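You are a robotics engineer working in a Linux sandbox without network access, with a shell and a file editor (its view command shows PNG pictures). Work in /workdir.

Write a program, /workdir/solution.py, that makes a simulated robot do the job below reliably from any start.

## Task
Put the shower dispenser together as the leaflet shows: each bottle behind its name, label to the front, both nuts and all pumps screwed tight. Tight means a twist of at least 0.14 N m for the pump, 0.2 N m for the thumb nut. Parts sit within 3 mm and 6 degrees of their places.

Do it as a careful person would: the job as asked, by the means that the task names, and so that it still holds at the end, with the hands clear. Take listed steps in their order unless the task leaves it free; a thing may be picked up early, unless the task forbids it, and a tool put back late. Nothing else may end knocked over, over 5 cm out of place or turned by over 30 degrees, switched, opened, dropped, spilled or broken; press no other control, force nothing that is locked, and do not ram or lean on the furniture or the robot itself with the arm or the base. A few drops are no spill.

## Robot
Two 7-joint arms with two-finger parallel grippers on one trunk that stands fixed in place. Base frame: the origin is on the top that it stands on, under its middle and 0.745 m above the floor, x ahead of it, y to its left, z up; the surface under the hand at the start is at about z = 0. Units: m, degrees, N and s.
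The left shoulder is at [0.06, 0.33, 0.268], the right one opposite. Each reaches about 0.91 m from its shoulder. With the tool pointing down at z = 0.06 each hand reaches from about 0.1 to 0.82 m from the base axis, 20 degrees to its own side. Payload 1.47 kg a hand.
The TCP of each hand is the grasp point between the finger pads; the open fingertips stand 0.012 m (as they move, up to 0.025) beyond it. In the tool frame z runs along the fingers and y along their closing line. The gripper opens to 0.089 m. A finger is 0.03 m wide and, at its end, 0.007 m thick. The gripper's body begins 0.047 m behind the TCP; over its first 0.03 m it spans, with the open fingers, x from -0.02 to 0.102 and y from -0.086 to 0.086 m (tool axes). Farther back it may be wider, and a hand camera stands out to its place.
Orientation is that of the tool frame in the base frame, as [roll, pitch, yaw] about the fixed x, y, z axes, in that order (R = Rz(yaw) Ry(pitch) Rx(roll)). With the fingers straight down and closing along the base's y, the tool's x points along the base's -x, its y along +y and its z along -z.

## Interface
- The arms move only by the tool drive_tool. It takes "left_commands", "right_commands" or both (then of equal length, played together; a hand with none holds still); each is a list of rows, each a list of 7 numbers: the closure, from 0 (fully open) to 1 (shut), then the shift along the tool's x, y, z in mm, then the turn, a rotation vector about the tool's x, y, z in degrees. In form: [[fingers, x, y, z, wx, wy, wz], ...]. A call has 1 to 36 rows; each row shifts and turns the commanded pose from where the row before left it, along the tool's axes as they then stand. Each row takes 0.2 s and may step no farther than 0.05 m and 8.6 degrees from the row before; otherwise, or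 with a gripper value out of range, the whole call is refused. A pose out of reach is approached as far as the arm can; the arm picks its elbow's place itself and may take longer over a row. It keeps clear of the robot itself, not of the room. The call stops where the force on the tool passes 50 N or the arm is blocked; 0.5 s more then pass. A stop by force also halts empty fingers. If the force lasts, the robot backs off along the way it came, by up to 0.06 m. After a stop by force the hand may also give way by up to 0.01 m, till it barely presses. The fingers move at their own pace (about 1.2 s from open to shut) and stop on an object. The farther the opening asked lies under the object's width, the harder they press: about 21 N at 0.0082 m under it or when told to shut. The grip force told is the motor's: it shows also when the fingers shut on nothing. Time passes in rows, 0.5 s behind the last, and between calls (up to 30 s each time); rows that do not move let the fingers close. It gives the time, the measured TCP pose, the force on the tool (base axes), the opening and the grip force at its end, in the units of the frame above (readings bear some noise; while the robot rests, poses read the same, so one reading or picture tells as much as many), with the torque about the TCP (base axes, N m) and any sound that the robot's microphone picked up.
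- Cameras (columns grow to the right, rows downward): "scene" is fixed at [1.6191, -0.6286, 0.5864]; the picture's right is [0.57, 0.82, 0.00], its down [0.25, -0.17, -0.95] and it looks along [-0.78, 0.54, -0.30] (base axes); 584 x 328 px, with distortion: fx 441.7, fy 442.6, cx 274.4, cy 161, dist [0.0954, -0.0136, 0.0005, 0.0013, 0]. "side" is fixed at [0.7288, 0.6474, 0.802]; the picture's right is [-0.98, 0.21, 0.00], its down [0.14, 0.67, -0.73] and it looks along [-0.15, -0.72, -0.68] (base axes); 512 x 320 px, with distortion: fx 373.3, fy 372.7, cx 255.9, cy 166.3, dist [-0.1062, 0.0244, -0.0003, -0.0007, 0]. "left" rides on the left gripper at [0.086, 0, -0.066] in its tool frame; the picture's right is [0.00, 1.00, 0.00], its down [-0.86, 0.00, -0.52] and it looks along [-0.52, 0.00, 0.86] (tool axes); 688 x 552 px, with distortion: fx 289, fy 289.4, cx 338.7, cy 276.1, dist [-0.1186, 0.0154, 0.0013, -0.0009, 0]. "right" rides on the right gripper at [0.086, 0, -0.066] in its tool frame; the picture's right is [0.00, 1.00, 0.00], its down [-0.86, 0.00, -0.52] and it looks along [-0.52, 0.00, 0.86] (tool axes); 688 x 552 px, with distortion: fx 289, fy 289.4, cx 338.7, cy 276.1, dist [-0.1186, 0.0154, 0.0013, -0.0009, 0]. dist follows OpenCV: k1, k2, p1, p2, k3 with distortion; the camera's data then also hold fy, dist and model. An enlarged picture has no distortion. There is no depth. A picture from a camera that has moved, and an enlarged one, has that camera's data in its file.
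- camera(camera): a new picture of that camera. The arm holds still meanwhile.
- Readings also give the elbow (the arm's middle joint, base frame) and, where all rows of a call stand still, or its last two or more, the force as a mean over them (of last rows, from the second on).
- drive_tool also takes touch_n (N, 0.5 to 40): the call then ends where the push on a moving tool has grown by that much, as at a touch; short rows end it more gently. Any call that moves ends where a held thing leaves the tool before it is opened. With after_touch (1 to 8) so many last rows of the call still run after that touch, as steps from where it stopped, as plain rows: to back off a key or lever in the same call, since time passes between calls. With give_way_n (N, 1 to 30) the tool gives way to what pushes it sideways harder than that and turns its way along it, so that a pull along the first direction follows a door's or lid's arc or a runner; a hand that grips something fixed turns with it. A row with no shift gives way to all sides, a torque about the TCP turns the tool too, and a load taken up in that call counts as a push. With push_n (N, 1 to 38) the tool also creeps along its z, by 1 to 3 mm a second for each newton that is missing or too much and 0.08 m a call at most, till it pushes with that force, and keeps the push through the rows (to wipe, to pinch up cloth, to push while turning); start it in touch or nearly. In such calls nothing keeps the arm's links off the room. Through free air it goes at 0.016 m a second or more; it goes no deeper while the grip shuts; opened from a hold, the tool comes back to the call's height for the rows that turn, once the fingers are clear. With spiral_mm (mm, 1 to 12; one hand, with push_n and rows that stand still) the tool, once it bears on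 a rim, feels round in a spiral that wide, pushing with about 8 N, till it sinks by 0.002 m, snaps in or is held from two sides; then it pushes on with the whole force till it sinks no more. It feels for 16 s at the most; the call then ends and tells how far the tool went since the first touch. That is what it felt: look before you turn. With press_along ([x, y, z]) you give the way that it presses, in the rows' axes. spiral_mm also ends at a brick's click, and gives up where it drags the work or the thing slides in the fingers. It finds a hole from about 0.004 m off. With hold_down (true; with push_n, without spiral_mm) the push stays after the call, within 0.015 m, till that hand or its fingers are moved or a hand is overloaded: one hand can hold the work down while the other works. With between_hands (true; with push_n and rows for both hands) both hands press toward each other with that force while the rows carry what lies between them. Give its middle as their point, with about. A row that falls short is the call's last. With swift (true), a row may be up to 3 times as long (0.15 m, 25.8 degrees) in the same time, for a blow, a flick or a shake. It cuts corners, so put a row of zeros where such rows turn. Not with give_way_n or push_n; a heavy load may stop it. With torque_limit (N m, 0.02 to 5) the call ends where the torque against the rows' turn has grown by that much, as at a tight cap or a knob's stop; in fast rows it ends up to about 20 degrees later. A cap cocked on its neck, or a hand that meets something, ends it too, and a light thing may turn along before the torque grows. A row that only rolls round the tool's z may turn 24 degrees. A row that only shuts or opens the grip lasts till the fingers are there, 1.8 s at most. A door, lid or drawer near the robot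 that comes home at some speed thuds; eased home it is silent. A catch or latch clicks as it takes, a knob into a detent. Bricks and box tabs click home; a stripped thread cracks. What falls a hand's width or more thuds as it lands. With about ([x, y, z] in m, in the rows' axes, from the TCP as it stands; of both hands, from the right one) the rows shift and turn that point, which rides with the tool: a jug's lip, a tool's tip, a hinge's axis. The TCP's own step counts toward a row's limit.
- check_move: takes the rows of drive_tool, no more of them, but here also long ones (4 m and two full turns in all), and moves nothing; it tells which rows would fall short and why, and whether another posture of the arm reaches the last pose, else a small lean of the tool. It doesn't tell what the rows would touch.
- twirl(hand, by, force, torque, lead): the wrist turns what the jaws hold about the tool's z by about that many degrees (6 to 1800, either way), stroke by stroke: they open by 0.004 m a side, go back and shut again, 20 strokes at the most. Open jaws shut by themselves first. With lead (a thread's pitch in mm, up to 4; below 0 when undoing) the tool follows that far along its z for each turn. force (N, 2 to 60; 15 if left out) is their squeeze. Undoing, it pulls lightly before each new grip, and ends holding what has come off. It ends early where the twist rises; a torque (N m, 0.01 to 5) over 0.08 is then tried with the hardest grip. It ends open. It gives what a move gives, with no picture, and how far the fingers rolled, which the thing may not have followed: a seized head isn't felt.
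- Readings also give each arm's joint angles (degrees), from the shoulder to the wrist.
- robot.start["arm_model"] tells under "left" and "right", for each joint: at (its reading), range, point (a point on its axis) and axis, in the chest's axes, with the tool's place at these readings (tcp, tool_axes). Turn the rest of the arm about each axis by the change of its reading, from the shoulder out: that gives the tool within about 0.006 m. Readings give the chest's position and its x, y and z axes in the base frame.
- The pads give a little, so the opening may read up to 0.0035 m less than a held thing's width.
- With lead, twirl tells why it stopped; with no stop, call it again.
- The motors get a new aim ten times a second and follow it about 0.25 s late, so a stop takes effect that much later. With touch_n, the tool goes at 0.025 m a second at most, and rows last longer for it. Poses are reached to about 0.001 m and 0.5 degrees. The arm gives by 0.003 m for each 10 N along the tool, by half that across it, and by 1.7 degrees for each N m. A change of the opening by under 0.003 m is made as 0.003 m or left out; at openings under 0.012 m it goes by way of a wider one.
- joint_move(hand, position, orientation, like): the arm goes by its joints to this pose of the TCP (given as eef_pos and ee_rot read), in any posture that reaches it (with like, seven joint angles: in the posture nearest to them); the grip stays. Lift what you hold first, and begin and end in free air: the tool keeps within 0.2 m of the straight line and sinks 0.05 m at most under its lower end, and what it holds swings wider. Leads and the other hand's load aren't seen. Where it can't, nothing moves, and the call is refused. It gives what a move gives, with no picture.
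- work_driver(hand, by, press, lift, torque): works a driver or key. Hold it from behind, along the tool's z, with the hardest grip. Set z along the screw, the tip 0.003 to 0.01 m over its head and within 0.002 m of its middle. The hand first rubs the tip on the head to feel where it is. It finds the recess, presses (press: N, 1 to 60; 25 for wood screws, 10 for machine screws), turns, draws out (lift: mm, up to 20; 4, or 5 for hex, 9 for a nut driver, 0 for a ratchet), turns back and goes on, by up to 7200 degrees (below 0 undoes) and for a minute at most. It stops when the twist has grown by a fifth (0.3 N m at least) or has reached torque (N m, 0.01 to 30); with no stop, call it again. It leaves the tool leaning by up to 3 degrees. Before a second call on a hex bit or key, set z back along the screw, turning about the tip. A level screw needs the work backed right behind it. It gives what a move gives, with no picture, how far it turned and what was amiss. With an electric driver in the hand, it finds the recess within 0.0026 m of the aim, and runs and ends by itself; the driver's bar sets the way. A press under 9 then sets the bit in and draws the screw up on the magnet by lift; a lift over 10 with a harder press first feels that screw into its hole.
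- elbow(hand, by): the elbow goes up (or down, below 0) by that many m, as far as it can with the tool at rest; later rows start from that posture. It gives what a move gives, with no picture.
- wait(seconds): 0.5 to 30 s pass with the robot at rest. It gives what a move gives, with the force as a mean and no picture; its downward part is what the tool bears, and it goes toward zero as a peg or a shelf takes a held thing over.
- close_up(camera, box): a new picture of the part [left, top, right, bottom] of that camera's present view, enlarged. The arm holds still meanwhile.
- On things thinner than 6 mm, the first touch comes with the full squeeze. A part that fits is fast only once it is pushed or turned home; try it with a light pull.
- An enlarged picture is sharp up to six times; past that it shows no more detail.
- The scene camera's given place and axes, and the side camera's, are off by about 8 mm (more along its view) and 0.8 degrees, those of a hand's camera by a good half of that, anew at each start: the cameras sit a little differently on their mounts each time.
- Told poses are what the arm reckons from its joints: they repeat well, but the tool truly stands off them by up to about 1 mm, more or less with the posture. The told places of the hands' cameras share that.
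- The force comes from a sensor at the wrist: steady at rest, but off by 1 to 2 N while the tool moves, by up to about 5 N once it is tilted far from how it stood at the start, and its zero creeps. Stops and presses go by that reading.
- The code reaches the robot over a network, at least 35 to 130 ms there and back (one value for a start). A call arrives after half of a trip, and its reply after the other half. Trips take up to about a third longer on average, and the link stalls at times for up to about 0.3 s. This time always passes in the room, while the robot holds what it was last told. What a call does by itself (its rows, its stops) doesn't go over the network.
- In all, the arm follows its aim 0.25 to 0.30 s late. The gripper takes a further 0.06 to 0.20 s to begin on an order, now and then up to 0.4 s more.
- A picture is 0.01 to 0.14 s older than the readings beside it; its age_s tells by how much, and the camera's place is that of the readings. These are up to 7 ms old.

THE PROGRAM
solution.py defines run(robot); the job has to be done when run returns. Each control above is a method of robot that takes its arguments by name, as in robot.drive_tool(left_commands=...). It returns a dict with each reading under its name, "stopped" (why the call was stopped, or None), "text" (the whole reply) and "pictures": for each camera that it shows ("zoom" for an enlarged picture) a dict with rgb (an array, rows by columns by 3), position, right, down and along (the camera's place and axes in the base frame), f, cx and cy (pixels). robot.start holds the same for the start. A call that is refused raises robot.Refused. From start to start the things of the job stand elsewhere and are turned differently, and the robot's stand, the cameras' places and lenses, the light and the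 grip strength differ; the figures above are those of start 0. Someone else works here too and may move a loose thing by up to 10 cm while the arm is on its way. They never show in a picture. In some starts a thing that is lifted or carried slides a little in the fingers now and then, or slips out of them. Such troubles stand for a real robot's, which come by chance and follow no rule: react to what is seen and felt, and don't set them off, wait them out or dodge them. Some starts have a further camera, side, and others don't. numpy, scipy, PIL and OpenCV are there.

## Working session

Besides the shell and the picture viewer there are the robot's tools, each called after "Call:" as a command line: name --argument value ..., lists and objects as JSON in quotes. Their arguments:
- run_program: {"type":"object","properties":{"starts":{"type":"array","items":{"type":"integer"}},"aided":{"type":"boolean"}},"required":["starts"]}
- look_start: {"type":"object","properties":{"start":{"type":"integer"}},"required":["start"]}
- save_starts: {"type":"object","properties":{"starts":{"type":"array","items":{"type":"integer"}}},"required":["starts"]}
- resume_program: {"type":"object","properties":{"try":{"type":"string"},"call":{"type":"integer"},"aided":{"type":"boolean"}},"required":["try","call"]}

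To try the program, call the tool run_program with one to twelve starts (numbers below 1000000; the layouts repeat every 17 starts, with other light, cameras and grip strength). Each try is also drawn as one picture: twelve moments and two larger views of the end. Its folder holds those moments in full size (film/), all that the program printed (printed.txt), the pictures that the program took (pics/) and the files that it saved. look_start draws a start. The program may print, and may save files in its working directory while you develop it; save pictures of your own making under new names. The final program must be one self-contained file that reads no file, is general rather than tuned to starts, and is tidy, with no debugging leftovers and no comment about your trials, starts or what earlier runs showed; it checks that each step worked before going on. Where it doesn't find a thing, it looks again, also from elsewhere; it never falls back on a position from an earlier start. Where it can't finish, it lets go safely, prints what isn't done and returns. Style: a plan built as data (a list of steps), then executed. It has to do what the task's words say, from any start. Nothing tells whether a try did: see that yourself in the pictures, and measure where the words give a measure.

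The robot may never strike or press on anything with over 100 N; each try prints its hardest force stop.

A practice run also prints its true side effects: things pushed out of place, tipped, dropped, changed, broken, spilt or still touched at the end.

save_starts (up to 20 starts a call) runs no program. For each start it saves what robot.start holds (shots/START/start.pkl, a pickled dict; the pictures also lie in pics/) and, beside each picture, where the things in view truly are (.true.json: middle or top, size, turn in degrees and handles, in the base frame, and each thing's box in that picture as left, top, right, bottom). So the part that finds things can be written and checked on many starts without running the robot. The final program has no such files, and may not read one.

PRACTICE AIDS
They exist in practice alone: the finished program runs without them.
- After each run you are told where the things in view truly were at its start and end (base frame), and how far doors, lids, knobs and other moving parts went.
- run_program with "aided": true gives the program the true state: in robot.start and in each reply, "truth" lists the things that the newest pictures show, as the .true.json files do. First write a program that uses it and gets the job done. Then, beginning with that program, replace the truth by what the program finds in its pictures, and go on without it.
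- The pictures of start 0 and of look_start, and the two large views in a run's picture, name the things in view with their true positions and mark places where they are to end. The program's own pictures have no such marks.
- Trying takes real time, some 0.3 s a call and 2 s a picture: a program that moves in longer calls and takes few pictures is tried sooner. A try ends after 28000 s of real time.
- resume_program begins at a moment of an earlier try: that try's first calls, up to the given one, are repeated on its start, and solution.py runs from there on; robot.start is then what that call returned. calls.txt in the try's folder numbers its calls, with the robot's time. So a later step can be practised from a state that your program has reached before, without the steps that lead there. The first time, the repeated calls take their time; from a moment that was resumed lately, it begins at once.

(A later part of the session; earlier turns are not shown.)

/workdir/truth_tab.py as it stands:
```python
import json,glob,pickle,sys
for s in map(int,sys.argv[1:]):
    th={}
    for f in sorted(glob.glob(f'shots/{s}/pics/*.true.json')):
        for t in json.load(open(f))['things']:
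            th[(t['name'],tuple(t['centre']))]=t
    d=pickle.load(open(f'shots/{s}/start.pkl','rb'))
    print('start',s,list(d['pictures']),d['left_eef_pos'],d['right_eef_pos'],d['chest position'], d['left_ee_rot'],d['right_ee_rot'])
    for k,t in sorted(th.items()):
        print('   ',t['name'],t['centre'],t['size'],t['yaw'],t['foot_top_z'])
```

```bash
cd /workdir; sed -i "s/t\['centre'\],t\['size'\],t\['yaw'\],t\['foot_top_z'\]/t.get('centre'),t.get('size'),t.get('yaw'),t.get('foot_top_z'), {k:v for k,v in t.items() if k not in ('name','centre','size','yaw','foot_top_z','box','tilt')} or ''/; s/tuple(t\['centre'\])/tuple(t.get('centre',()))/" truth_tab.py; python3 truth_tab.py 8 9 10 11 12 13 14 15 16
```

```text
start 8 ['scene', 'right', 'left', 'side'] [0.2628, 0.6757, 0.3383] [0.3475, -0.1797, 0.3427] [-0.0002, 0.0002, 0.2681] [179.9, -0.1, -179.9] [180.0, 0.0, 180.0]
    beige work board [0.56, -0.03, 0.061] [0.72, 0.29, 0.121] 90.0 [0.0, 0.121] 
    dispenser holder [0.515, -0.03, 0.077] [0.28, 0.09, 0.136] 90.0 [0.009, 0.145] 
    hand soap bottle [0.655, -0.363, 0.075] [0.05, 0.05, 0.131] -168.0 [0.009, 0.14] 
    locking bar [0.655, -0.03, 0.024] [0.274, 0.044, 0.006] 90.0 [0.021, 0.027] 
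    pump [0.485, 0.247, 0.091] [0.033, 0.048, 0.14] -180.0 [0.021, 0.161] 
    pump [0.56, 0.247, 0.091] [0.033, 0.048, 0.14] -180.0 [0.021, 0.161] 
    pump [0.635, 0.247, 0.091] [0.033, 0.048, 0.14] -180.0 [0.021, 0.161] 
    red t-shirt [0.54, 0.786, 0.028] None None None {'corners': [[0.423, 0.834, 0.007], [0.535, 0.686, 0.038], [0.631, 0.708, 0.013], [0.556, 0.897, 0.011]], 'top_z': 0.073, 'own_corners': [[0.603, 0.768, 0.002], [0.574, 0.855, 0.002], [0.544, 0.882, 0.001], [0.584, 0.704, 0.001]], 'lies_open': 0.2, 'neck': [0.44, 0.807, 0.002]}
    shampoo bottle [0.56, -0.288, 0.075] [0.05, 0.05, 0.131] 96.0 [0.009, 0.14] 
    shower dispenser leaflet [0.218, 0.013, 0.133] [0.42, 0.193, 0.265] 94.0 [0.0, 0.265] 
    shower gel bottle [0.47, -0.23, 0.075] [0.05, 0.05, 0.131] 82.0 [0.009, 0.14] 
    thumb nut [0.57, 0.16, 0.017] [0.025, 0.025, 0.016] 90.0 [0.009, 0.025] 
    thumb nut [0.65, 0.16, 0.017] [0.025, 0.025, 0.016] 90.0 [0.009, 0.025] 
start 9 ['scene', 'right', 'left', 'side'] [0.3385, 0.1971, 0.3689] [0.3807, -0.0917, 0.3377] [0.0002, 0.0, 0.268] [-180.0, 0.0, 180.0] [-180.0, 0.0, -180.0]
    beige work board [0.51, 0.02, 0.061] [0.72, 0.29, 0.121] 90.0 [0.0, 0.121] 
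    dispenser holder [0.465, 0.02, 0.077] [0.28, 0.09, 0.136] 90.0 [0.009, 0.145] 
    hand soap bottle [0.6, -0.296, 0.075] [0.05, 0.05, 0.131] 94.0 [0.009, 0.14] 
    locking bar [0.605, 0.02, 0.024] [0.274, 0.044, 0.006] 90.0 [0.021, 0.027] 
    pump [0.435, 0.297, 0.091] [0.033, 0.048, 0.14] -180.0 [0.021, 0.161] 
    pump [0.51, 0.297, 0.091] [0.033, 0.048, 0.14] -180.0 [0.021, 0.161] 
    pump [0.585, 0.297, 0.091] [0.033, 0.048, 0.14] -180.0 [0.021, 0.161] 
    shampoo bottle [0.51, -0.238, 0.075] [0.05, 0.05, 0.131] 96.0 [0.009, 0.14] 
    shower dispenser leaflet [0.197, 0.035, 0.133] [0.42, 0.193, 0.265] 94.0 [0.0, 0.265] 
    shower gel bottle [0.42, -0.18, 0.075] [0.05, 0.05, 0.131] 82.0 [0.009, 0.14] 
    thumb nut [0.52, 0.21, 0.017] [0.025, 0.025, 0.016] 90.0 [0.009, 0.025] 
    thumb nut [0.6, 0.21, 0.017] [0.025, 0.025, 0.016] 90.0 [0.009, 0.025] 
start 10 ['scene', 'right', 'left', 'side'] [0.3673, 0.1356, 0.3603] [0.352, -0.1715, 0.4017] [0.0, 0.0, 0.2679] [180.0, 0.0, 180.0] [180.0, 0.0, -180.0]
    beige work board [0.51, -0.03, 0.061] [0.72, 0.29, 0.121] 90.0 [0.0, 0.121] 
    dispenser holder [0.465, -0.03, 0.077] [0.28, 0.09, 0.136] 90.0 [0.009, 0.145] 
    hand soap bottle [0.614, -0.325, 0.075] [0.05, 0.05, 0.131] -132.0 [0.009, 0.14] 
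    locking bar [0.605, -0.03, 0.024] [0.274, 0.044, 0.006] 90.0 [0.021, 0.027] 
    pump [0.435, 0.247, 0.091] [0.033, 0.048, 0.14] -180.0 [0.021, 0.161] 
    pump [0.51, 0.247, 0.091] [0.033, 0.048, 0.14] -180.0 [0.021, 0.161] 
    pump [0.585, 0.247, 0.091] [0.033, 0.048, 0.14] -180.0 [0.021, 0.161] 
    shampoo bottle [0.517, -0.303, 0.075] [0.05, 0.05, 0.131] -30.0 [0.009, 0.14] 
    shower dispenser leaflet [0.193, 0.028, 0.133] [0.42, 0.193, 0.265] 82.0 [0.0, 0.265] 
    shower gel bottle [0.42, -0.23, 0.075] [0.05, 0.05, 0.131] 82.0 [0.009, 0.14] 
    thumb nut [0.538, 0.163, 0.017] [0.025, 0.025, 0.016] 162.0 [0.009, 0.025] 
    thumb nut [0.597, 0.179, 0.017] [0.025, 0.025, 0.016] 99.0 [0.009, 0.025] 
start 11 ['scene', 'right', 'left', 'side'] [0.3317, 0.6238, 0.3789] [0.3793, -0.0979, 0.3142] [0.0001, -0.0001, 0.268] [-179.9, 0.0, 179.9] [180.0, 0.1, -180.0]
    beige work board [0.56, 0.02, 0.061] [0.72, 0.29, 0.121] 90.0 [0.0, 0.121] 
    dispenser holder [0.515, 0.02, 0.077] [0.28, 0.09, 0.136] 90.0 [0.009, 0.145] 
    hand soap bottle [0.666, -0.307, 0.075] [0.05, 0.05, 0.131] 111.0 [0.009, 0.14] 
    locking bar [0.655, 0.02, 0.024] [0.274, 0.044, 0.006] 90.0 [0.021, 0.027] 
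    pump [0.485, 0.297, 0.091] [0.033, 0.048, 0.14] -180.0 [0.021, 0.161] 
    pump [0.56, 0.297, 0.091] [0.033, 0.048, 0.14] -180.0 [0.021, 0.161] 
    pump [0.635, 0.297, 0.091] [0.033, 0.048, 0.14] -180.0 [0.021, 0.161] 
    shampoo bottle [0.542, -0.249, 0.075] [0.05, 0.05, 0.131] 98.0 [0.009, 0.14] 
    shower dispenser leaflet [0.259, 0.072, 0.133] [0.42, 0.193, 0.265] 99.0 [0.0, 0.265] 
    shower gel bottle [0.47, -0.18, 0.075] [0.05, 0.05, 0.131] 82.0 [0.009, 0.14] 
    thumb nut [0.57, 0.21, 0.017] [0.025, 0.025, 0.016] 90.0 [0.009, 0.025] 
    thumb nut [0.65, 0.21, 0.017] [0.025, 0.025, 0.016] 90.0 [0.009, 0.025] 
start 12 ['scene', 'right', 'left', 'side'] [0.4122, 0.2117, 0.3129] [0.5498, -0.33, 0.3125] [0.0001, 0.0002, 0.2681] [-180.0, 0.1, 179.9] [-180.0, 0.0, 179.9]
    beige work board [0.445, 0.007, 0.061] [0.72, 0.29, 0.121] 45.0 [0.0, 0.121] 
    dispenser holder [0.414, 0.039, 0.077] [0.28, 0.09, 0.136] 45.0 [0.009, 0.145] 
    hand soap bottle [0.286, -0.28, 0.075] [0.05, 0.05, 0.131] 49.0 [0.009, 0.14] 
    locking bar [0.513, -0.06, 0.024] [0.274, 0.044, 0.006] 45.0 [0.021, 0.027] 
    pump [0.588, 0.256, 0.091] [0.033, 0.048, 0.14] 135.0 [0.021, 0.161] 
    pump [0.642, 0.203, 0.091] [0.033, 0.048, 0.14] 135.0 [0.021, 0.161] 
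    pump [0.695, 0.15, 0.091] [0.033, 0.048, 0.14] 135.0 [0.021, 0.161] 
    shampoo bottle [0.281, -0.181, 0.075] [0.05, 0.05, 0.131] 78.0 [0.009, 0.14] 
    shower dispenser leaflet [0.305, 0.327, 0.133] [0.42, 0.193, 0.265] 42.0 [0.0, 0.265] 
    shower gel bottle [0.243, -0.052, 0.075] [0.05, 0.05, 0.131] 43.0 [0.009, 0.14] 
    thumb nut [0.587, 0.134, 0.017] [0.025, 0.025, 0.016] 45.0 [0.009, 0.025] 
    thumb nut [0.643, 0.078, 0.017] [0.025, 0.025, 0.016] 45.0 [0.009, 0.025] 
start 13 ['scene', 'right', 'left', 'side'] [0.4366, 0.6829, 0.3208] [0.3579, -0.1589, 0.3919] [0.0, 0.0001, 0.268] [180.0, 0.0, -180.0] [-180.0, 0.0, 180.0]
    dispenser holder [0.515, -0.03, 0.077] [0.28, 0.09, 0.136] 90.0 [0.009, 0.145] 
    hand soap bottle [0.645, -0.315, 0.075] [0.05, 0.05, 0.131] -92.0 [0.009, 0.14] 
    locking bar [0.655, -0.03, 0.024] [0.274, 0.044, 0.006] 90.0 [0.021, 0.027] 
    pump [0.485, 0.247, 0.091] [0.033, 0.048, 0.14] -180.0 [0.021, 0.161] 
    pump [0.56, 0.247, 0.091] [0.033, 0.048, 0.14] -180.0 [0.021, 0.161] 
    pump [0.635, 0.247, 0.091] [0.033, 0.048, 0.14] -180.0 [0.021, 0.161] 
    red t-shirt [0.54, 0.786, 0.028] None None None {'corners': [[0.423, 0.834, 0.007], [0.535, 0.686, 0.038], [0.631, 0.708, 0.013], [0.556, 0.897, 0.011]], 'top_z': 0.073, 'own_corners': [[0.603, 0.768, 0.002], [0.574, 0.855, 0.002], [0.544, 0.882, 0.001], [0.584, 0.704, 0.001]], 'lies_open': 0.2, 'neck': [0.44, 0.807, 0.002]}
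    shampoo bottle [0.56, -0.288, 0.075] [0.05, 0.05, 0.131] 96.0 [0.009, 0.14] 
    shower dispenser leaflet [0.238, 0.081, 0.133] [0.42, 0.193, 0.265] 83.0 [0.0, 0.265] 
    shower gel bottle [0.47, -0.23, 0.075] [0.05, 0.05, 0.131] 82.0 [0.009, 0.14] 
    thumb nut [0.57, 0.16, 0.017] [0.025, 0.025, 0.016] 90.0 [0.009, 0.025] 
    thumb nut [0.658, 0.16, 0.017] [0.025, 0.025, 0.016] 86.0 [0.009, 0.025] 
start 14 ['scene', 'right', 'left', 'side'] [0.3543, 0.1668, 0.393] [0.425, -0.1827, 0.3029] [-0.0001, -0.0001, 0.2682] [-180.0, 0.0, -180.0] [-180.0, 0.0, -179.9]
    beige work board [0.56, -0.03, 0.061] [0.72, 0.29, 0.121] 90.0 [0.0, 0.121] 
    dispenser holder [0.515, -0.03, 0.077] [0.28, 0.09, 0.136] 90.0 [0.009, 0.145] 
    hand soap bottle [0.65, -0.346, 0.075] [0.05, 0.05, 0.131] 94.0 [0.009, 0.14] 
    locking bar [0.655, -0.03, 0.024] [0.274, 0.044, 0.006] 90.0 [0.021, 0.027] 
    pump [0.485, 0.247, 0.091] [0.033, 0.048, 0.14] -180.0 [0.021, 0.161] 
    pump [0.56, 0.247, 0.091] [0.033, 0.048, 0.14] -180.0 [0.021, 0.161] 
    pump [0.635, 0.247, 0.091] [0.033, 0.048, 0.14] -180.0 [0.021, 0.161] 
    shampoo bottle [0.56, -0.288, 0.075] [0.05, 0.05, 0.131] 96.0 [0.009, 0.14] 
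    shower dispenser leaflet [0.226, 0.042, 0.133] [0.42, 0.193, 0.265] 95.0 [0.0, 0.265] 
    shower gel bottle [0.47, -0.23, 0.075] [0.05, 0.05, 0.131] 82.0 [0.009, 0.14] 
    thumb nut [0.569, 0.142, 0.017] [0.025, 0.025, 0.016] 69.0 [0.009, 0.025] 
    thumb nut [0.65, 0.16, 0.017] [0.025, 0.025, 0.016] 90.0 [0.009, 0.025] 
start 15 ['scene', 'right', 'left', 'side'] [0.3608, 0.1525, 0.3681] [0.3786, -0.5733, 0.292] [0.0, 0.0, 0.268] [-180.0, 0.1, 180.0] [-180.0, 0.0, 180.0]
    beige work board [0.488, 0.021, 0.061] [0.72, 0.29, 0.121] 135.0 [0.0, 0.121] 
    dispenser holder [0.456, -0.011, 0.077] [0.28, 0.09, 0.136] 135.0 [0.009, 0.145] 
    hand soap bottle [0.775, -0.138, 0.075] [0.05, 0.05, 0.131] 139.0 [0.009, 0.14] 
    locking bar [0.555, 0.089, 0.024] [0.274, 0.044, 0.006] 135.0 [0.021, 0.027] 
    pump [0.239, 0.164, 0.091] [0.033, 0.048, 0.14] -135.0 [0.021, 0.161] 
    pump [0.292, 0.217, 0.091] [0.033, 0.048, 0.14] -135.0 [0.021, 0.161] 
    pump [0.345, 0.27, 0.091] [0.033, 0.048, 0.14] -135.0 [0.021, 0.161] 
    shampoo bottle [0.671, -0.161, 0.075] [0.05, 0.05, 0.131] 141.0 [0.009, 0.14] 
    shower dispenser leaflet [0.271, -0.186, 0.076] [0.42, 0.193, 0.265] 135.0 [-0.04, 0.191] 
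    shower gel bottle [0.566, -0.184, 0.075] [0.05, 0.05, 0.131] 127.0 [0.009, 0.14] 
    thumb nut [0.361, 0.163, 0.017] [0.025, 0.025, 0.016] 135.0 [0.009, 0.025] 
    thumb nut [0.429, 0.225, 0.017] [0.025, 0.025, 0.016] 180.0 [0.009, 0.025] 
start 16 ['scene', 'right', 'left', 'side'] [0.365, 0.1416, 0.37] [0.3469, -0.1804, 0.3654] [-0.0001, -0.0, 0.2679] [179.8, -0.1, 179.9] [179.9, 0.1, -180.0]
    beige work board [0.56, -0.08, 0.061] [0.72, 0.29, 0.121] 90.0 [0.0, 0.121] 
    dispenser holder [0.515, -0.08, 0.077] [0.28, 0.09, 0.136] 90.0 [0.009, 0.145] 
    hand soap bottle [0.647, -0.358, 0.075] [0.05, 0.05, 0.131] 171.0 [0.009, 0.14] 
    locking bar [0.655, -0.08, 0.024] [0.274, 0.044, 0.006] 90.0 [0.021, 0.027] 
    pump [0.485, 0.197, 0.091] [0.033, 0.048, 0.14] -180.0 [0.021, 0.161] 
    pump [0.56, 0.197, 0.091] [0.033, 0.048, 0.14] -180.0 [0.021, 0.161] 
    pump [0.635, 0.197, 0.091] [0.033, 0.048, 0.14] -180.0 [0.021, 0.161] 
    shampoo bottle [0.56, -0.338, 0.075] [0.05, 0.05, 0.131] 96.0 [0.009, 0.14] 
    shower dispenser leaflet [0.229, -0.043, 0.133] [0.42, 0.193, 0.265] 86.0 [0.0, 0.265] 
    shower gel bottle [0.47, -0.28, 0.075] [0.05, 0.05, 0.131] 82.0 [0.009, 0.14] 
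    thumb nut [0.572, 0.091, 0.017] [0.025, 0.025, 0.016] 90.0 [0.009, 0.025] 
    thumb nut [0.642, 0.092, 0.017] [0.025, 0.025, 0.016] -142.0 [0.009, 0.025] 
```

```bash
cd /workdir; cat > mont.py <<'E'
import sys,cv2,numpy as np
def mont(files,out,cols,scale=1.0,label=True):
    ims=[cv2.imread(f) if isinstance(f,str) else f for f in files]
    ims=[cv2.resize(i,None,fx=scale,fy=scale,interpolation=cv2.INTER_AREA if scale<1 else cv2.INTER_CUBIC) for i in ims]
    h=max(i.shape[0] for i in ims);w=max(i.shape[1] for i in ims)
    rows=(len(ims)+cols-1)//cols
    M=np.zeros((rows*h,cols*w,3),np.uint8)
    for k,i in enumerate(ims):
        i=i.copy()
        if label and isinstance(files[k],str): cv2.putText(i,files[k][-34:],(3,12),0,0.4,(0,255,255),1)
        M[k//cols*h:k//cols*h+i.shape[0],k%cols*w:k%cols*w+i.shape[1]]=i
    cv2.imwrite(out,M)
if __name__=='__main__':
    mont(sys.argv[4:],sys.argv[1],int(sys.argv[2]),float(sys.argv[3]))
E
mkdir -p v; python3 mont.py v/a.png 3 1 $(for s in 0 1 2 3 6 8 12 15 16; do echo shots/$s/pics/000_scene.png; done); python3 mont.py v/b.png 3 1 $(for s in 0 1 2 3 6 8 12 15 16; do echo shots/$s/pics/000_side.png; done)
```

```text
(no output)
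```

View /workdir/v/a.png

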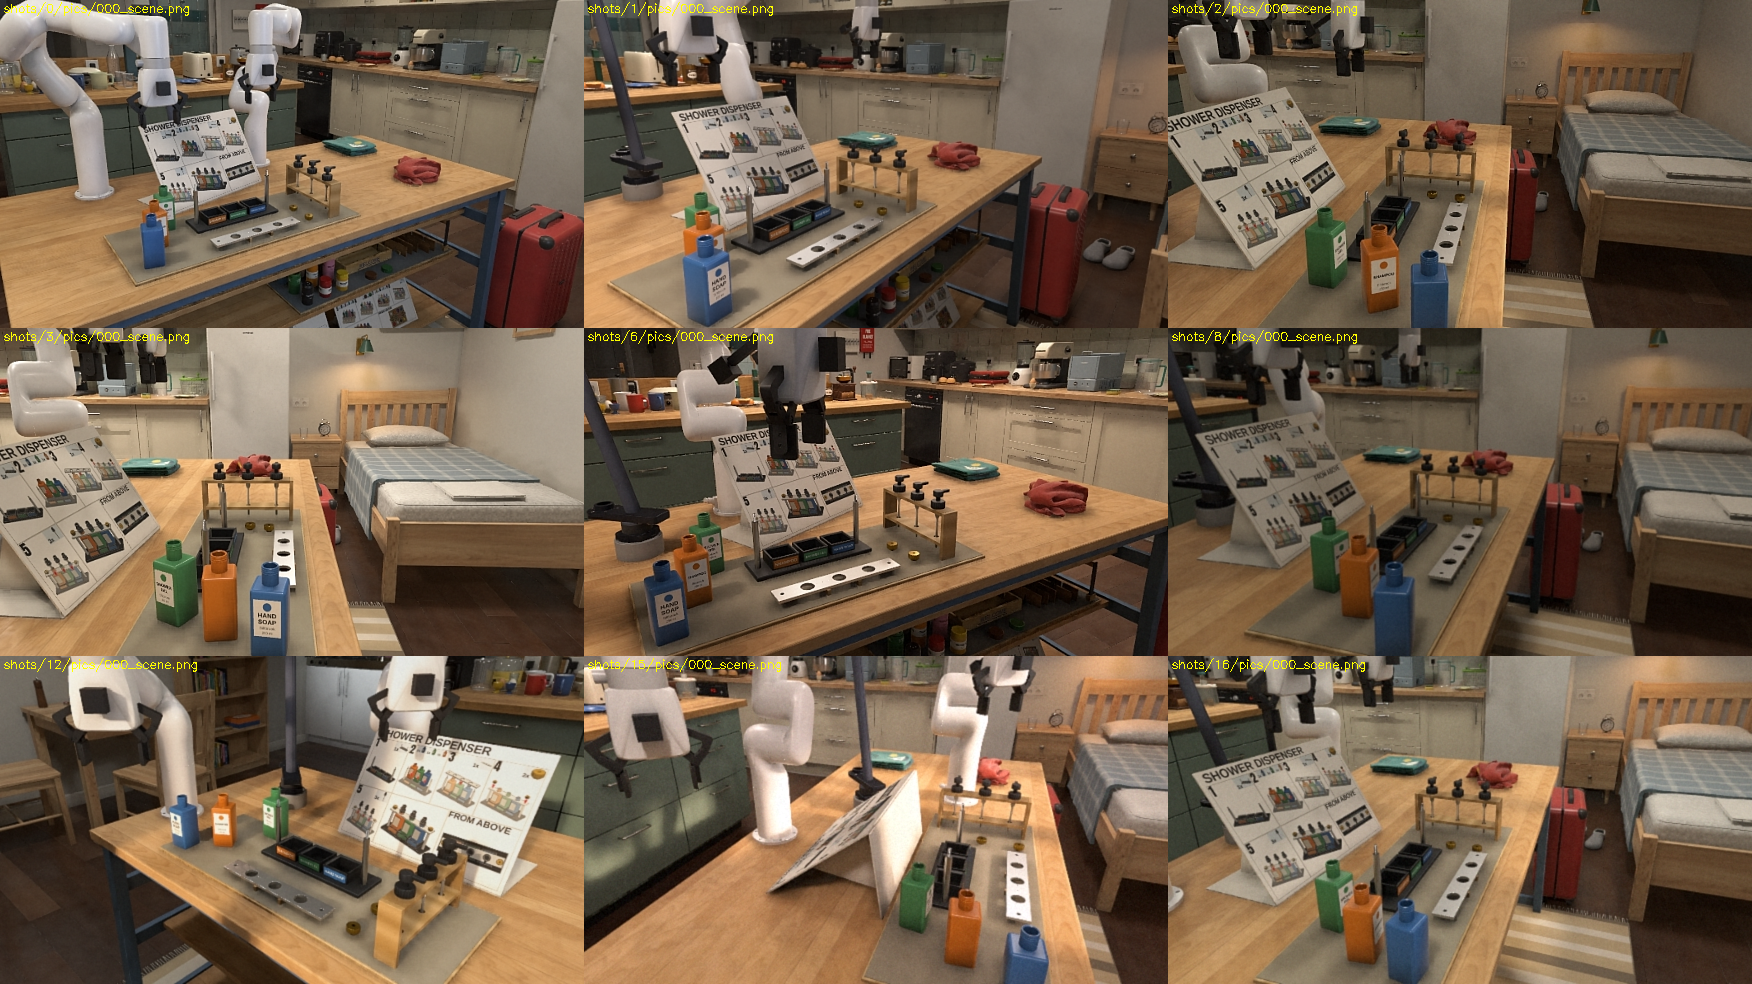

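View /workdir/v/b.png

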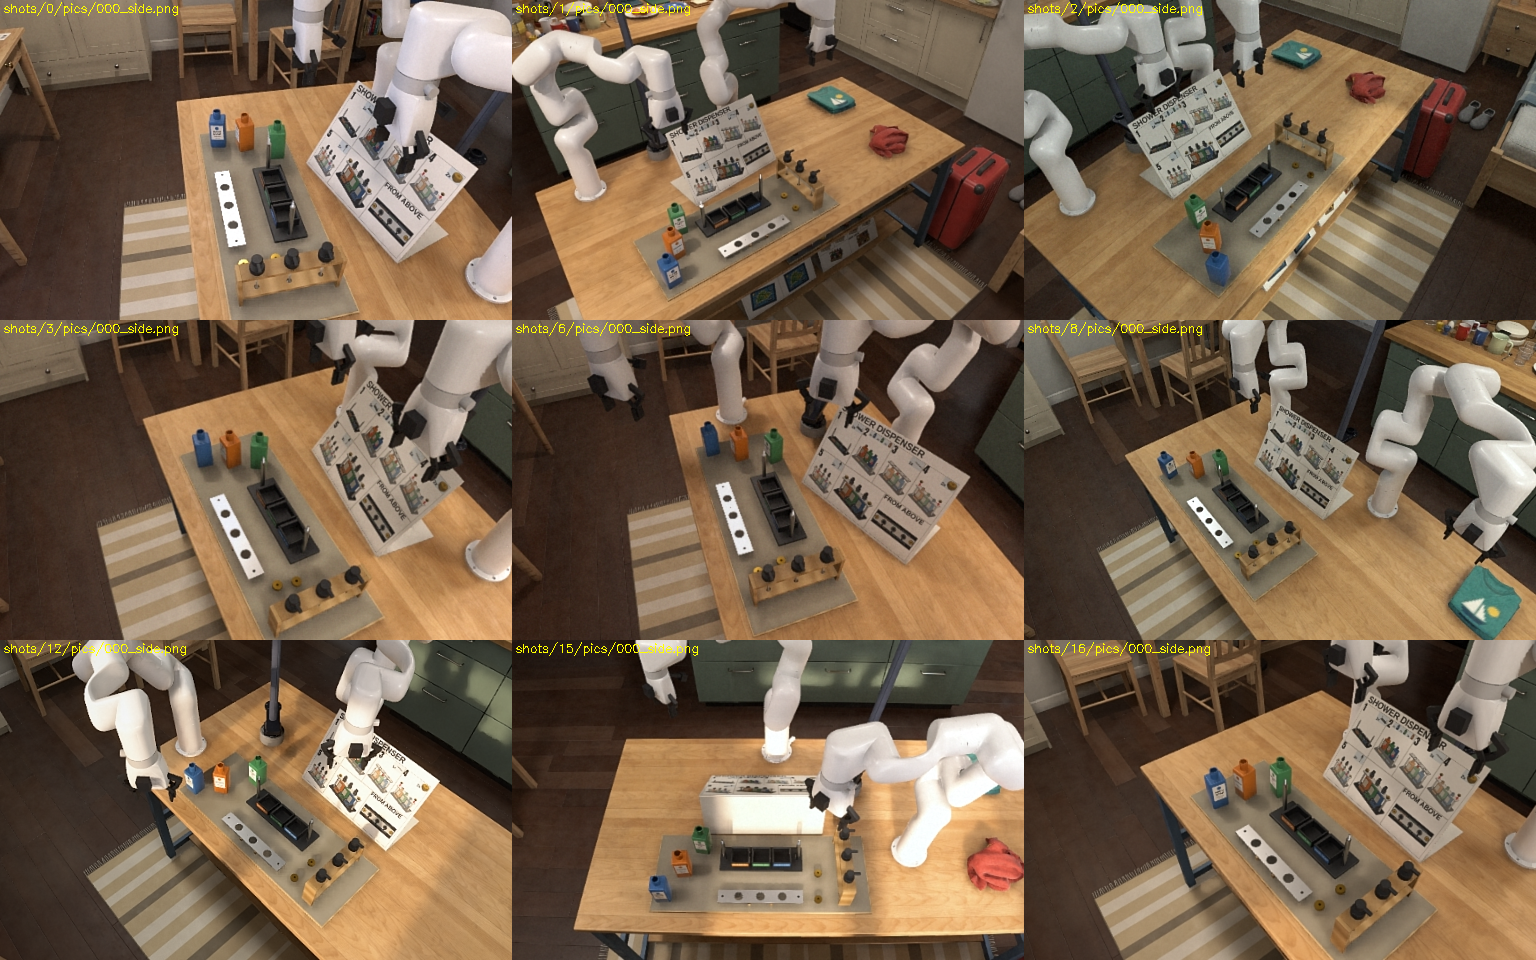

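```bash
cd /workdir; cat > lib0.py <<'E'
import numpy as np, cv2, pickle
from scipy.spatial.transform import Rotation as Rot
def Rof(rpy): return Rot.from_euler('xyz',rpy,degrees=True).as_matrix()
def down(yaw,pitch=0):
    # yaw: direction of tool x in base
    return Rot.from_euler('z',yaw,degrees=True).as_matrix()@np.diag([1.,-1,-1])@Rot.from_euler('y',pitch,degrees=True).as_matrix()
class A:
    def __init__(s,robot):
        s.r=robot; s.last=robot.start; s.g={'left':0.,'right':0.}
    def pose(s,h): return np.array(s.last[h+'_eef_pos']),Rof(s.last[h+'_ee_rot'])
    def rows(s,h,p,R,step=0.04,ang=8,g=None,n=None):
        p0,R0=s.pose(h); g=s.g[h] if g is None else g
        rv=Rot.from_matrix(R0.T@R).as_rotvec()
        n=n or max(1,int(np.ceil(max(np.linalg.norm(np.array(p)-p0)/step,np.degrees(np.linalg.norm(rv))/ang))))
        out=[];Rc=R0
        for i in range(n):
            d=Rc.T@(np.array(p)-p0)/n*1000
            out.append([g,*d,*np.degrees(rv/n)]); Rc=Rc@Rot.from_rotvec(rv/n).as_matrix()
        return [[float(x) for x in r] for r in out]
    def go(s,h,p,R=None,step=0.04,ang=8,g=None,**kw):
        if R is None: R=s.pose(h)[1]
        if g is not None: s.g[h]=g
        rows=s.rows(h,p,R,step,ang)
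        for i in range(0,len(rows),36):
            s.last=s.r.drive_tool(**{h+'_commands':rows[i:i+36]},**kw)
        l=s.last
        print(h,'go',np.round(p,4),'->',l[h+'_eef_pos'],l[h+'_ee_rot'],'F',l[h+'_contact_force'],'M',l[h+'_moment'],'op',l[h+'_opening'],l[h+'_finger_force'],l[h+'_joint angles'],l['stopped'],list(l.get('pictures',{})))
        return l
E
cat lib0.py > solution.py; cat >> solution.py <<'E'
def run(robot):
    a=A(robot)
    robot.close_up(camera='side',box=[300,70,490,270])
    r=a.go('left',[0.35,0.45,0.36])
    print(r['text'])
    r=a.go('right',[0.45,-0.4,0.36])
    r=robot.close_up(camera='scene',box=[130,105,270,220])
    print(r['text'], {k:v for k,v in r['pictures']['zoom'].items() if k!='rgb'}, r['pictures']['zoom']['rgb'].shape)
    robot.close_up(camera='scene',box=[180,150,350,255])
    # camera on the far side, looking back
    r=a.go('right',[0.5,-0.2,0.33],down(100))
    r=a.go('right',[0.5,-0.03,0.30],down(10))
    robot.camera(camera='right')
    r=a.go('right',[0.45,0.0,0.26],down(10,-20))
    robot.camera(camera='right')
    robot.close_up(camera='right',box=[150,0,550,320])
    r=a.go('right',[0.56,-0.03,0.2],down(0))
    robot.camera(camera='right')
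    robot.close_up(camera='right',box=[150,50,550,370])
E
```

```text
(no output)
```

Call:
run_program --starts '[0]' --aided true

```text
start 0: the program ran to its end; ended at 15 s after 14 calls; force stops 0; side effects: none; picture: runs/002_start0/film.png
truly, at the start (base frame, m): shampoo bottle middle [0.56, -0.288, 0.075], turned 96.0 degrees; shower gel bottle middle [0.47, -0.23, 0.075], turned 82.0 degrees; hand soap bottle middle [0.642, -0.324, 0.075], turned 167.0 degrees; locking bar middle [0.655, -0.03, 0.024], turned 90.0 degrees; pump middle [0.635, 0.247, 0.091], turned -180.0 degrees; pump middle [0.56, 0.247, 0.091], turned -180.0 degrees; pump middle [0.485, 0.247, 0.091], turned -180.0 degrees; thumb nut middle [0.65, 0.16, 0.017], turned 90.0 degrees; thumb nut middle [0.57, 0.16, 0.017], turned 90.0 degrees; shower dispenser leaflet middle [0.235, 0.001, 0.133], turned 105.0 degrees; dispenser holder middle [0.515, -0.03, 0.077], turned 90.0 degrees; beige work board middle [0.56, -0.03, 0.061], turned 90.0 degrees
truly, at the end (base frame, m): shampoo bottle middle [0.56, -0.288, 0.075], turned 96.0 degrees; shower gel bottle middle [0.47, -0.23, 0.075], turned 82.0 degrees; hand soap bottle middle [0.642, -0.324, 0.075], turned 167.0 degrees; locking bar middle [0.655, -0.03, 0.024], turned 90.0 degrees; pump middle [0.635, 0.247, 0.091], turned -180.0 degrees; pump middle [0.56, 0.247, 0.091], turned -180.0 degrees; pump middle [0.485, 0.247, 0.091], turned -180.0 degrees; thumb nut middle [0.65, 0.16, 0.017], turned 90.0 degrees; thumb nut middle [0.57, 0.16, 0.017], turned 90.0 degrees; dispenser holder middle [0.515, -0.03, 0.077], turned 90.0 degrees; beige work board middle [0.56, -0.03, 0.061], turned 90.0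 degrees; shower dispenser leaflet middle [0.235, 0.001, 0.133], turned 105.0 degrees; red work board middle [0.44, 0.08, -0.17], turned 90.0 degrees
left go [0.35 0.45 0.36] -> [0.3506, 0.4488, 0.3599] [180.0, -0.1, -179.9] F [-0.1, -0.2, -0.1] M [0.03, -0.01, -0.01] op 0.0888 0.0 [51.0, -52.9, -41.7, 121.3, -32.8, 101.3, -164.4] None []
t: 3.0
left_eef_pos: [0.3506, 0.4488, 0.3599]
left_ee_rot: [180.0, -0.1, -179.9]
left_contact_force: [-0.1, -0.2, -0.1]
left_moment: [0.03, -0.01, -0.01]
left_opening: 0.0888
left_finger_force: 0.0
left_joint angles: [51.0, -52.9, -41.7, 121.3, -32.8, 101.3, -164.4]
left_elbow: [-0.045, 0.515, 0.4761]
right_eef_pos: [0.4146, -0.2058, 0.3133]
right_ee_rot: [-179.9, 0.0, 180.0]
right_contact_force: [-0.2, 0.2, -0.1]
right_moment: [-0.02, -0.03, 0.0]
right_opening: 0.0888
right_finger_force: 0.0
right_joint angles: [80.0, -32.8, -46.8, 121.9, -23.5, 82.6, -138.6]
right_elbow: [0.0751, -0.4632, 0.5343]
left joints allow a turn about the tool's z of: [60.0, -360.0]
chest position: [0.0001, 0.0, 0.268]
chest axes: [[1.0, 0.0, 0.0], [0.0, 1.0, 0.0], [0.0, 0.0, 1.0]]
right go [ 0.45 -0.4   0.36] -> [0.45, -0.4009, 0.3591] [179.9, 0.0, -180.0] F [0.1, 0.3, -0.2] M [-0.05, 0.01, -0.01] op 0.0888 0.1 [72.1, -40.6, -56.1, 109.3, -32.8, 95.2, -159.8] None []
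2.86 times; it has an f, cx and cy of its own {'position': array([ 1.6191, -0.6286,  0.5864]), 'right': array([0.5673, 0.8235, 0.    ]), 'down': array([ 0.2495, -0.1719, -0.953 ]), 'along': array([-0.7848,  0.5406, -0.303 ]), 'f': 1261.7, 'cx': 502.7, 'cy': 159.3, 'age_s': 0.044} (327, 584, 3)
right go [ 0.5  -0.2   0.33] -> [0.4994, -0.1996, 0.3297] [-179.9, 0.2, 100.0] F [-0.5, -0.3, -0.2] M [0.03, -0.08, -0.01] op 0.0888 0.2 [70.9, -6.5, -51.1, 104.6, -5.4, 79.7, -79.1] None []
right go [ 0.5  -0.03  0.3 ] -> [0.5005, -0.0297, 0.2996] [-179.9, 0.0, 9.9] F [-0.2, 0.1, -0.5] M [-0.02, -0.02, 0.0] op 0.0888 0.0 [76.1, 15.0, -48.4, 91.9, 11.5, 78.2, 16.3] None []
right go [0.45 0.   0.26] -> [0.4498, -0.0001, 0.2606] [-179.9, 19.7, 10.2] F [0.0, 0.0, 0.2] M [-0.01, 0.0, -0.01] op 0.0888 0.1 [67.0, 27.9, -42.2, 79.8, 23.7, 98.4, 14.5] None []
right go [ 0.56 -0.03  0.2 ] -> [0.5605, -0.0309, 0.1997] [-180.0, 0.5, -0.1] F [-0.8, -0.4, 0.1] M [0.05, -0.11, 0.0] op 0.0888 0.1 [67.8, 31.4, -47.7, 89.8, 24.3, 70.1, 15.8] None []
```

```bash
cd /workdir; ls runs/002_start0 runs/002_start0/*/; cat runs/002_start0/calls.txt | cut -c1-200
```

```text
runs/002_start0:
calls.txt
film
film.png
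pics
printed.txt
solution.py

runs/002_start0/film/:
00_0s.png
01_0s.png
02_5s.png
03_5s.png
04_5s.png
05_5s.png
06_11s.png
07_11s.png
08_11s.png
09_11s.png
10_15s.png
11_15s.png

runs/002_start0/pics/:
000_left.json
000_left.png
000_right.json
000_right.png
000_scene.json
000_scene.png
000_side.json
000_side.png
001_zoom.json
001_zoom.png
004_zoom.json
004_zoom.png
005_zoom.json
005_zoom.png
010_right.json
010_right.png
012_right.json
012_right.png
013_zoom.json
013_zoom.png
015_right.json
015_right.png
016_zoom.json
016_zoom.png
1 0.1 s close_up
2 3.0 s drive_tool
3 4.8 s drive_tool
4 5.0 s close_up
5 5.2 s close_up
6 8.2 s drive_tool
7 11.4 s drive_tool
8 11.6 s camera
9 12.9 s drive_tool
10 13.0 s camera
11 13.2 s close_up
12 14.7 s drive_tool
13 14.8 s camera
14 15.2 s close_up
```

View /workdir/runs/002_start0/film.png

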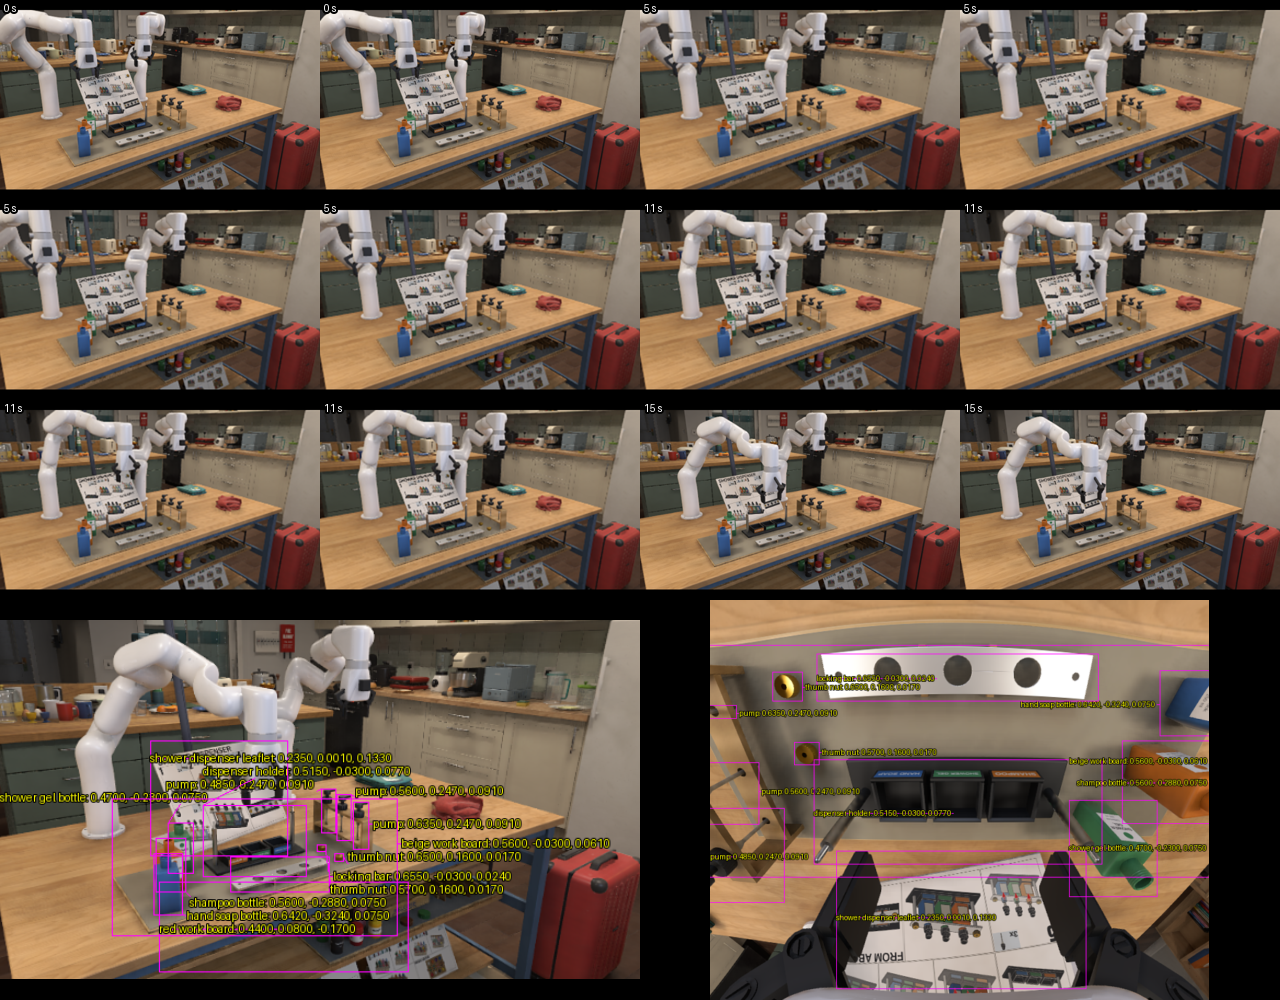

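```bash
cd /workdir; P=runs/002_start0/pics; python3 mont.py v/a.png 2 1.4 $P/001_zoom.png $P/004_zoom.png $P/005_zoom.png;  python3 mont.py v/b.png 3 1 $P/010_right.png $P/012_right.png $P/013_zoom.png $P/015_right.png $P/016_zoom.png
```

```text
(no output)
```

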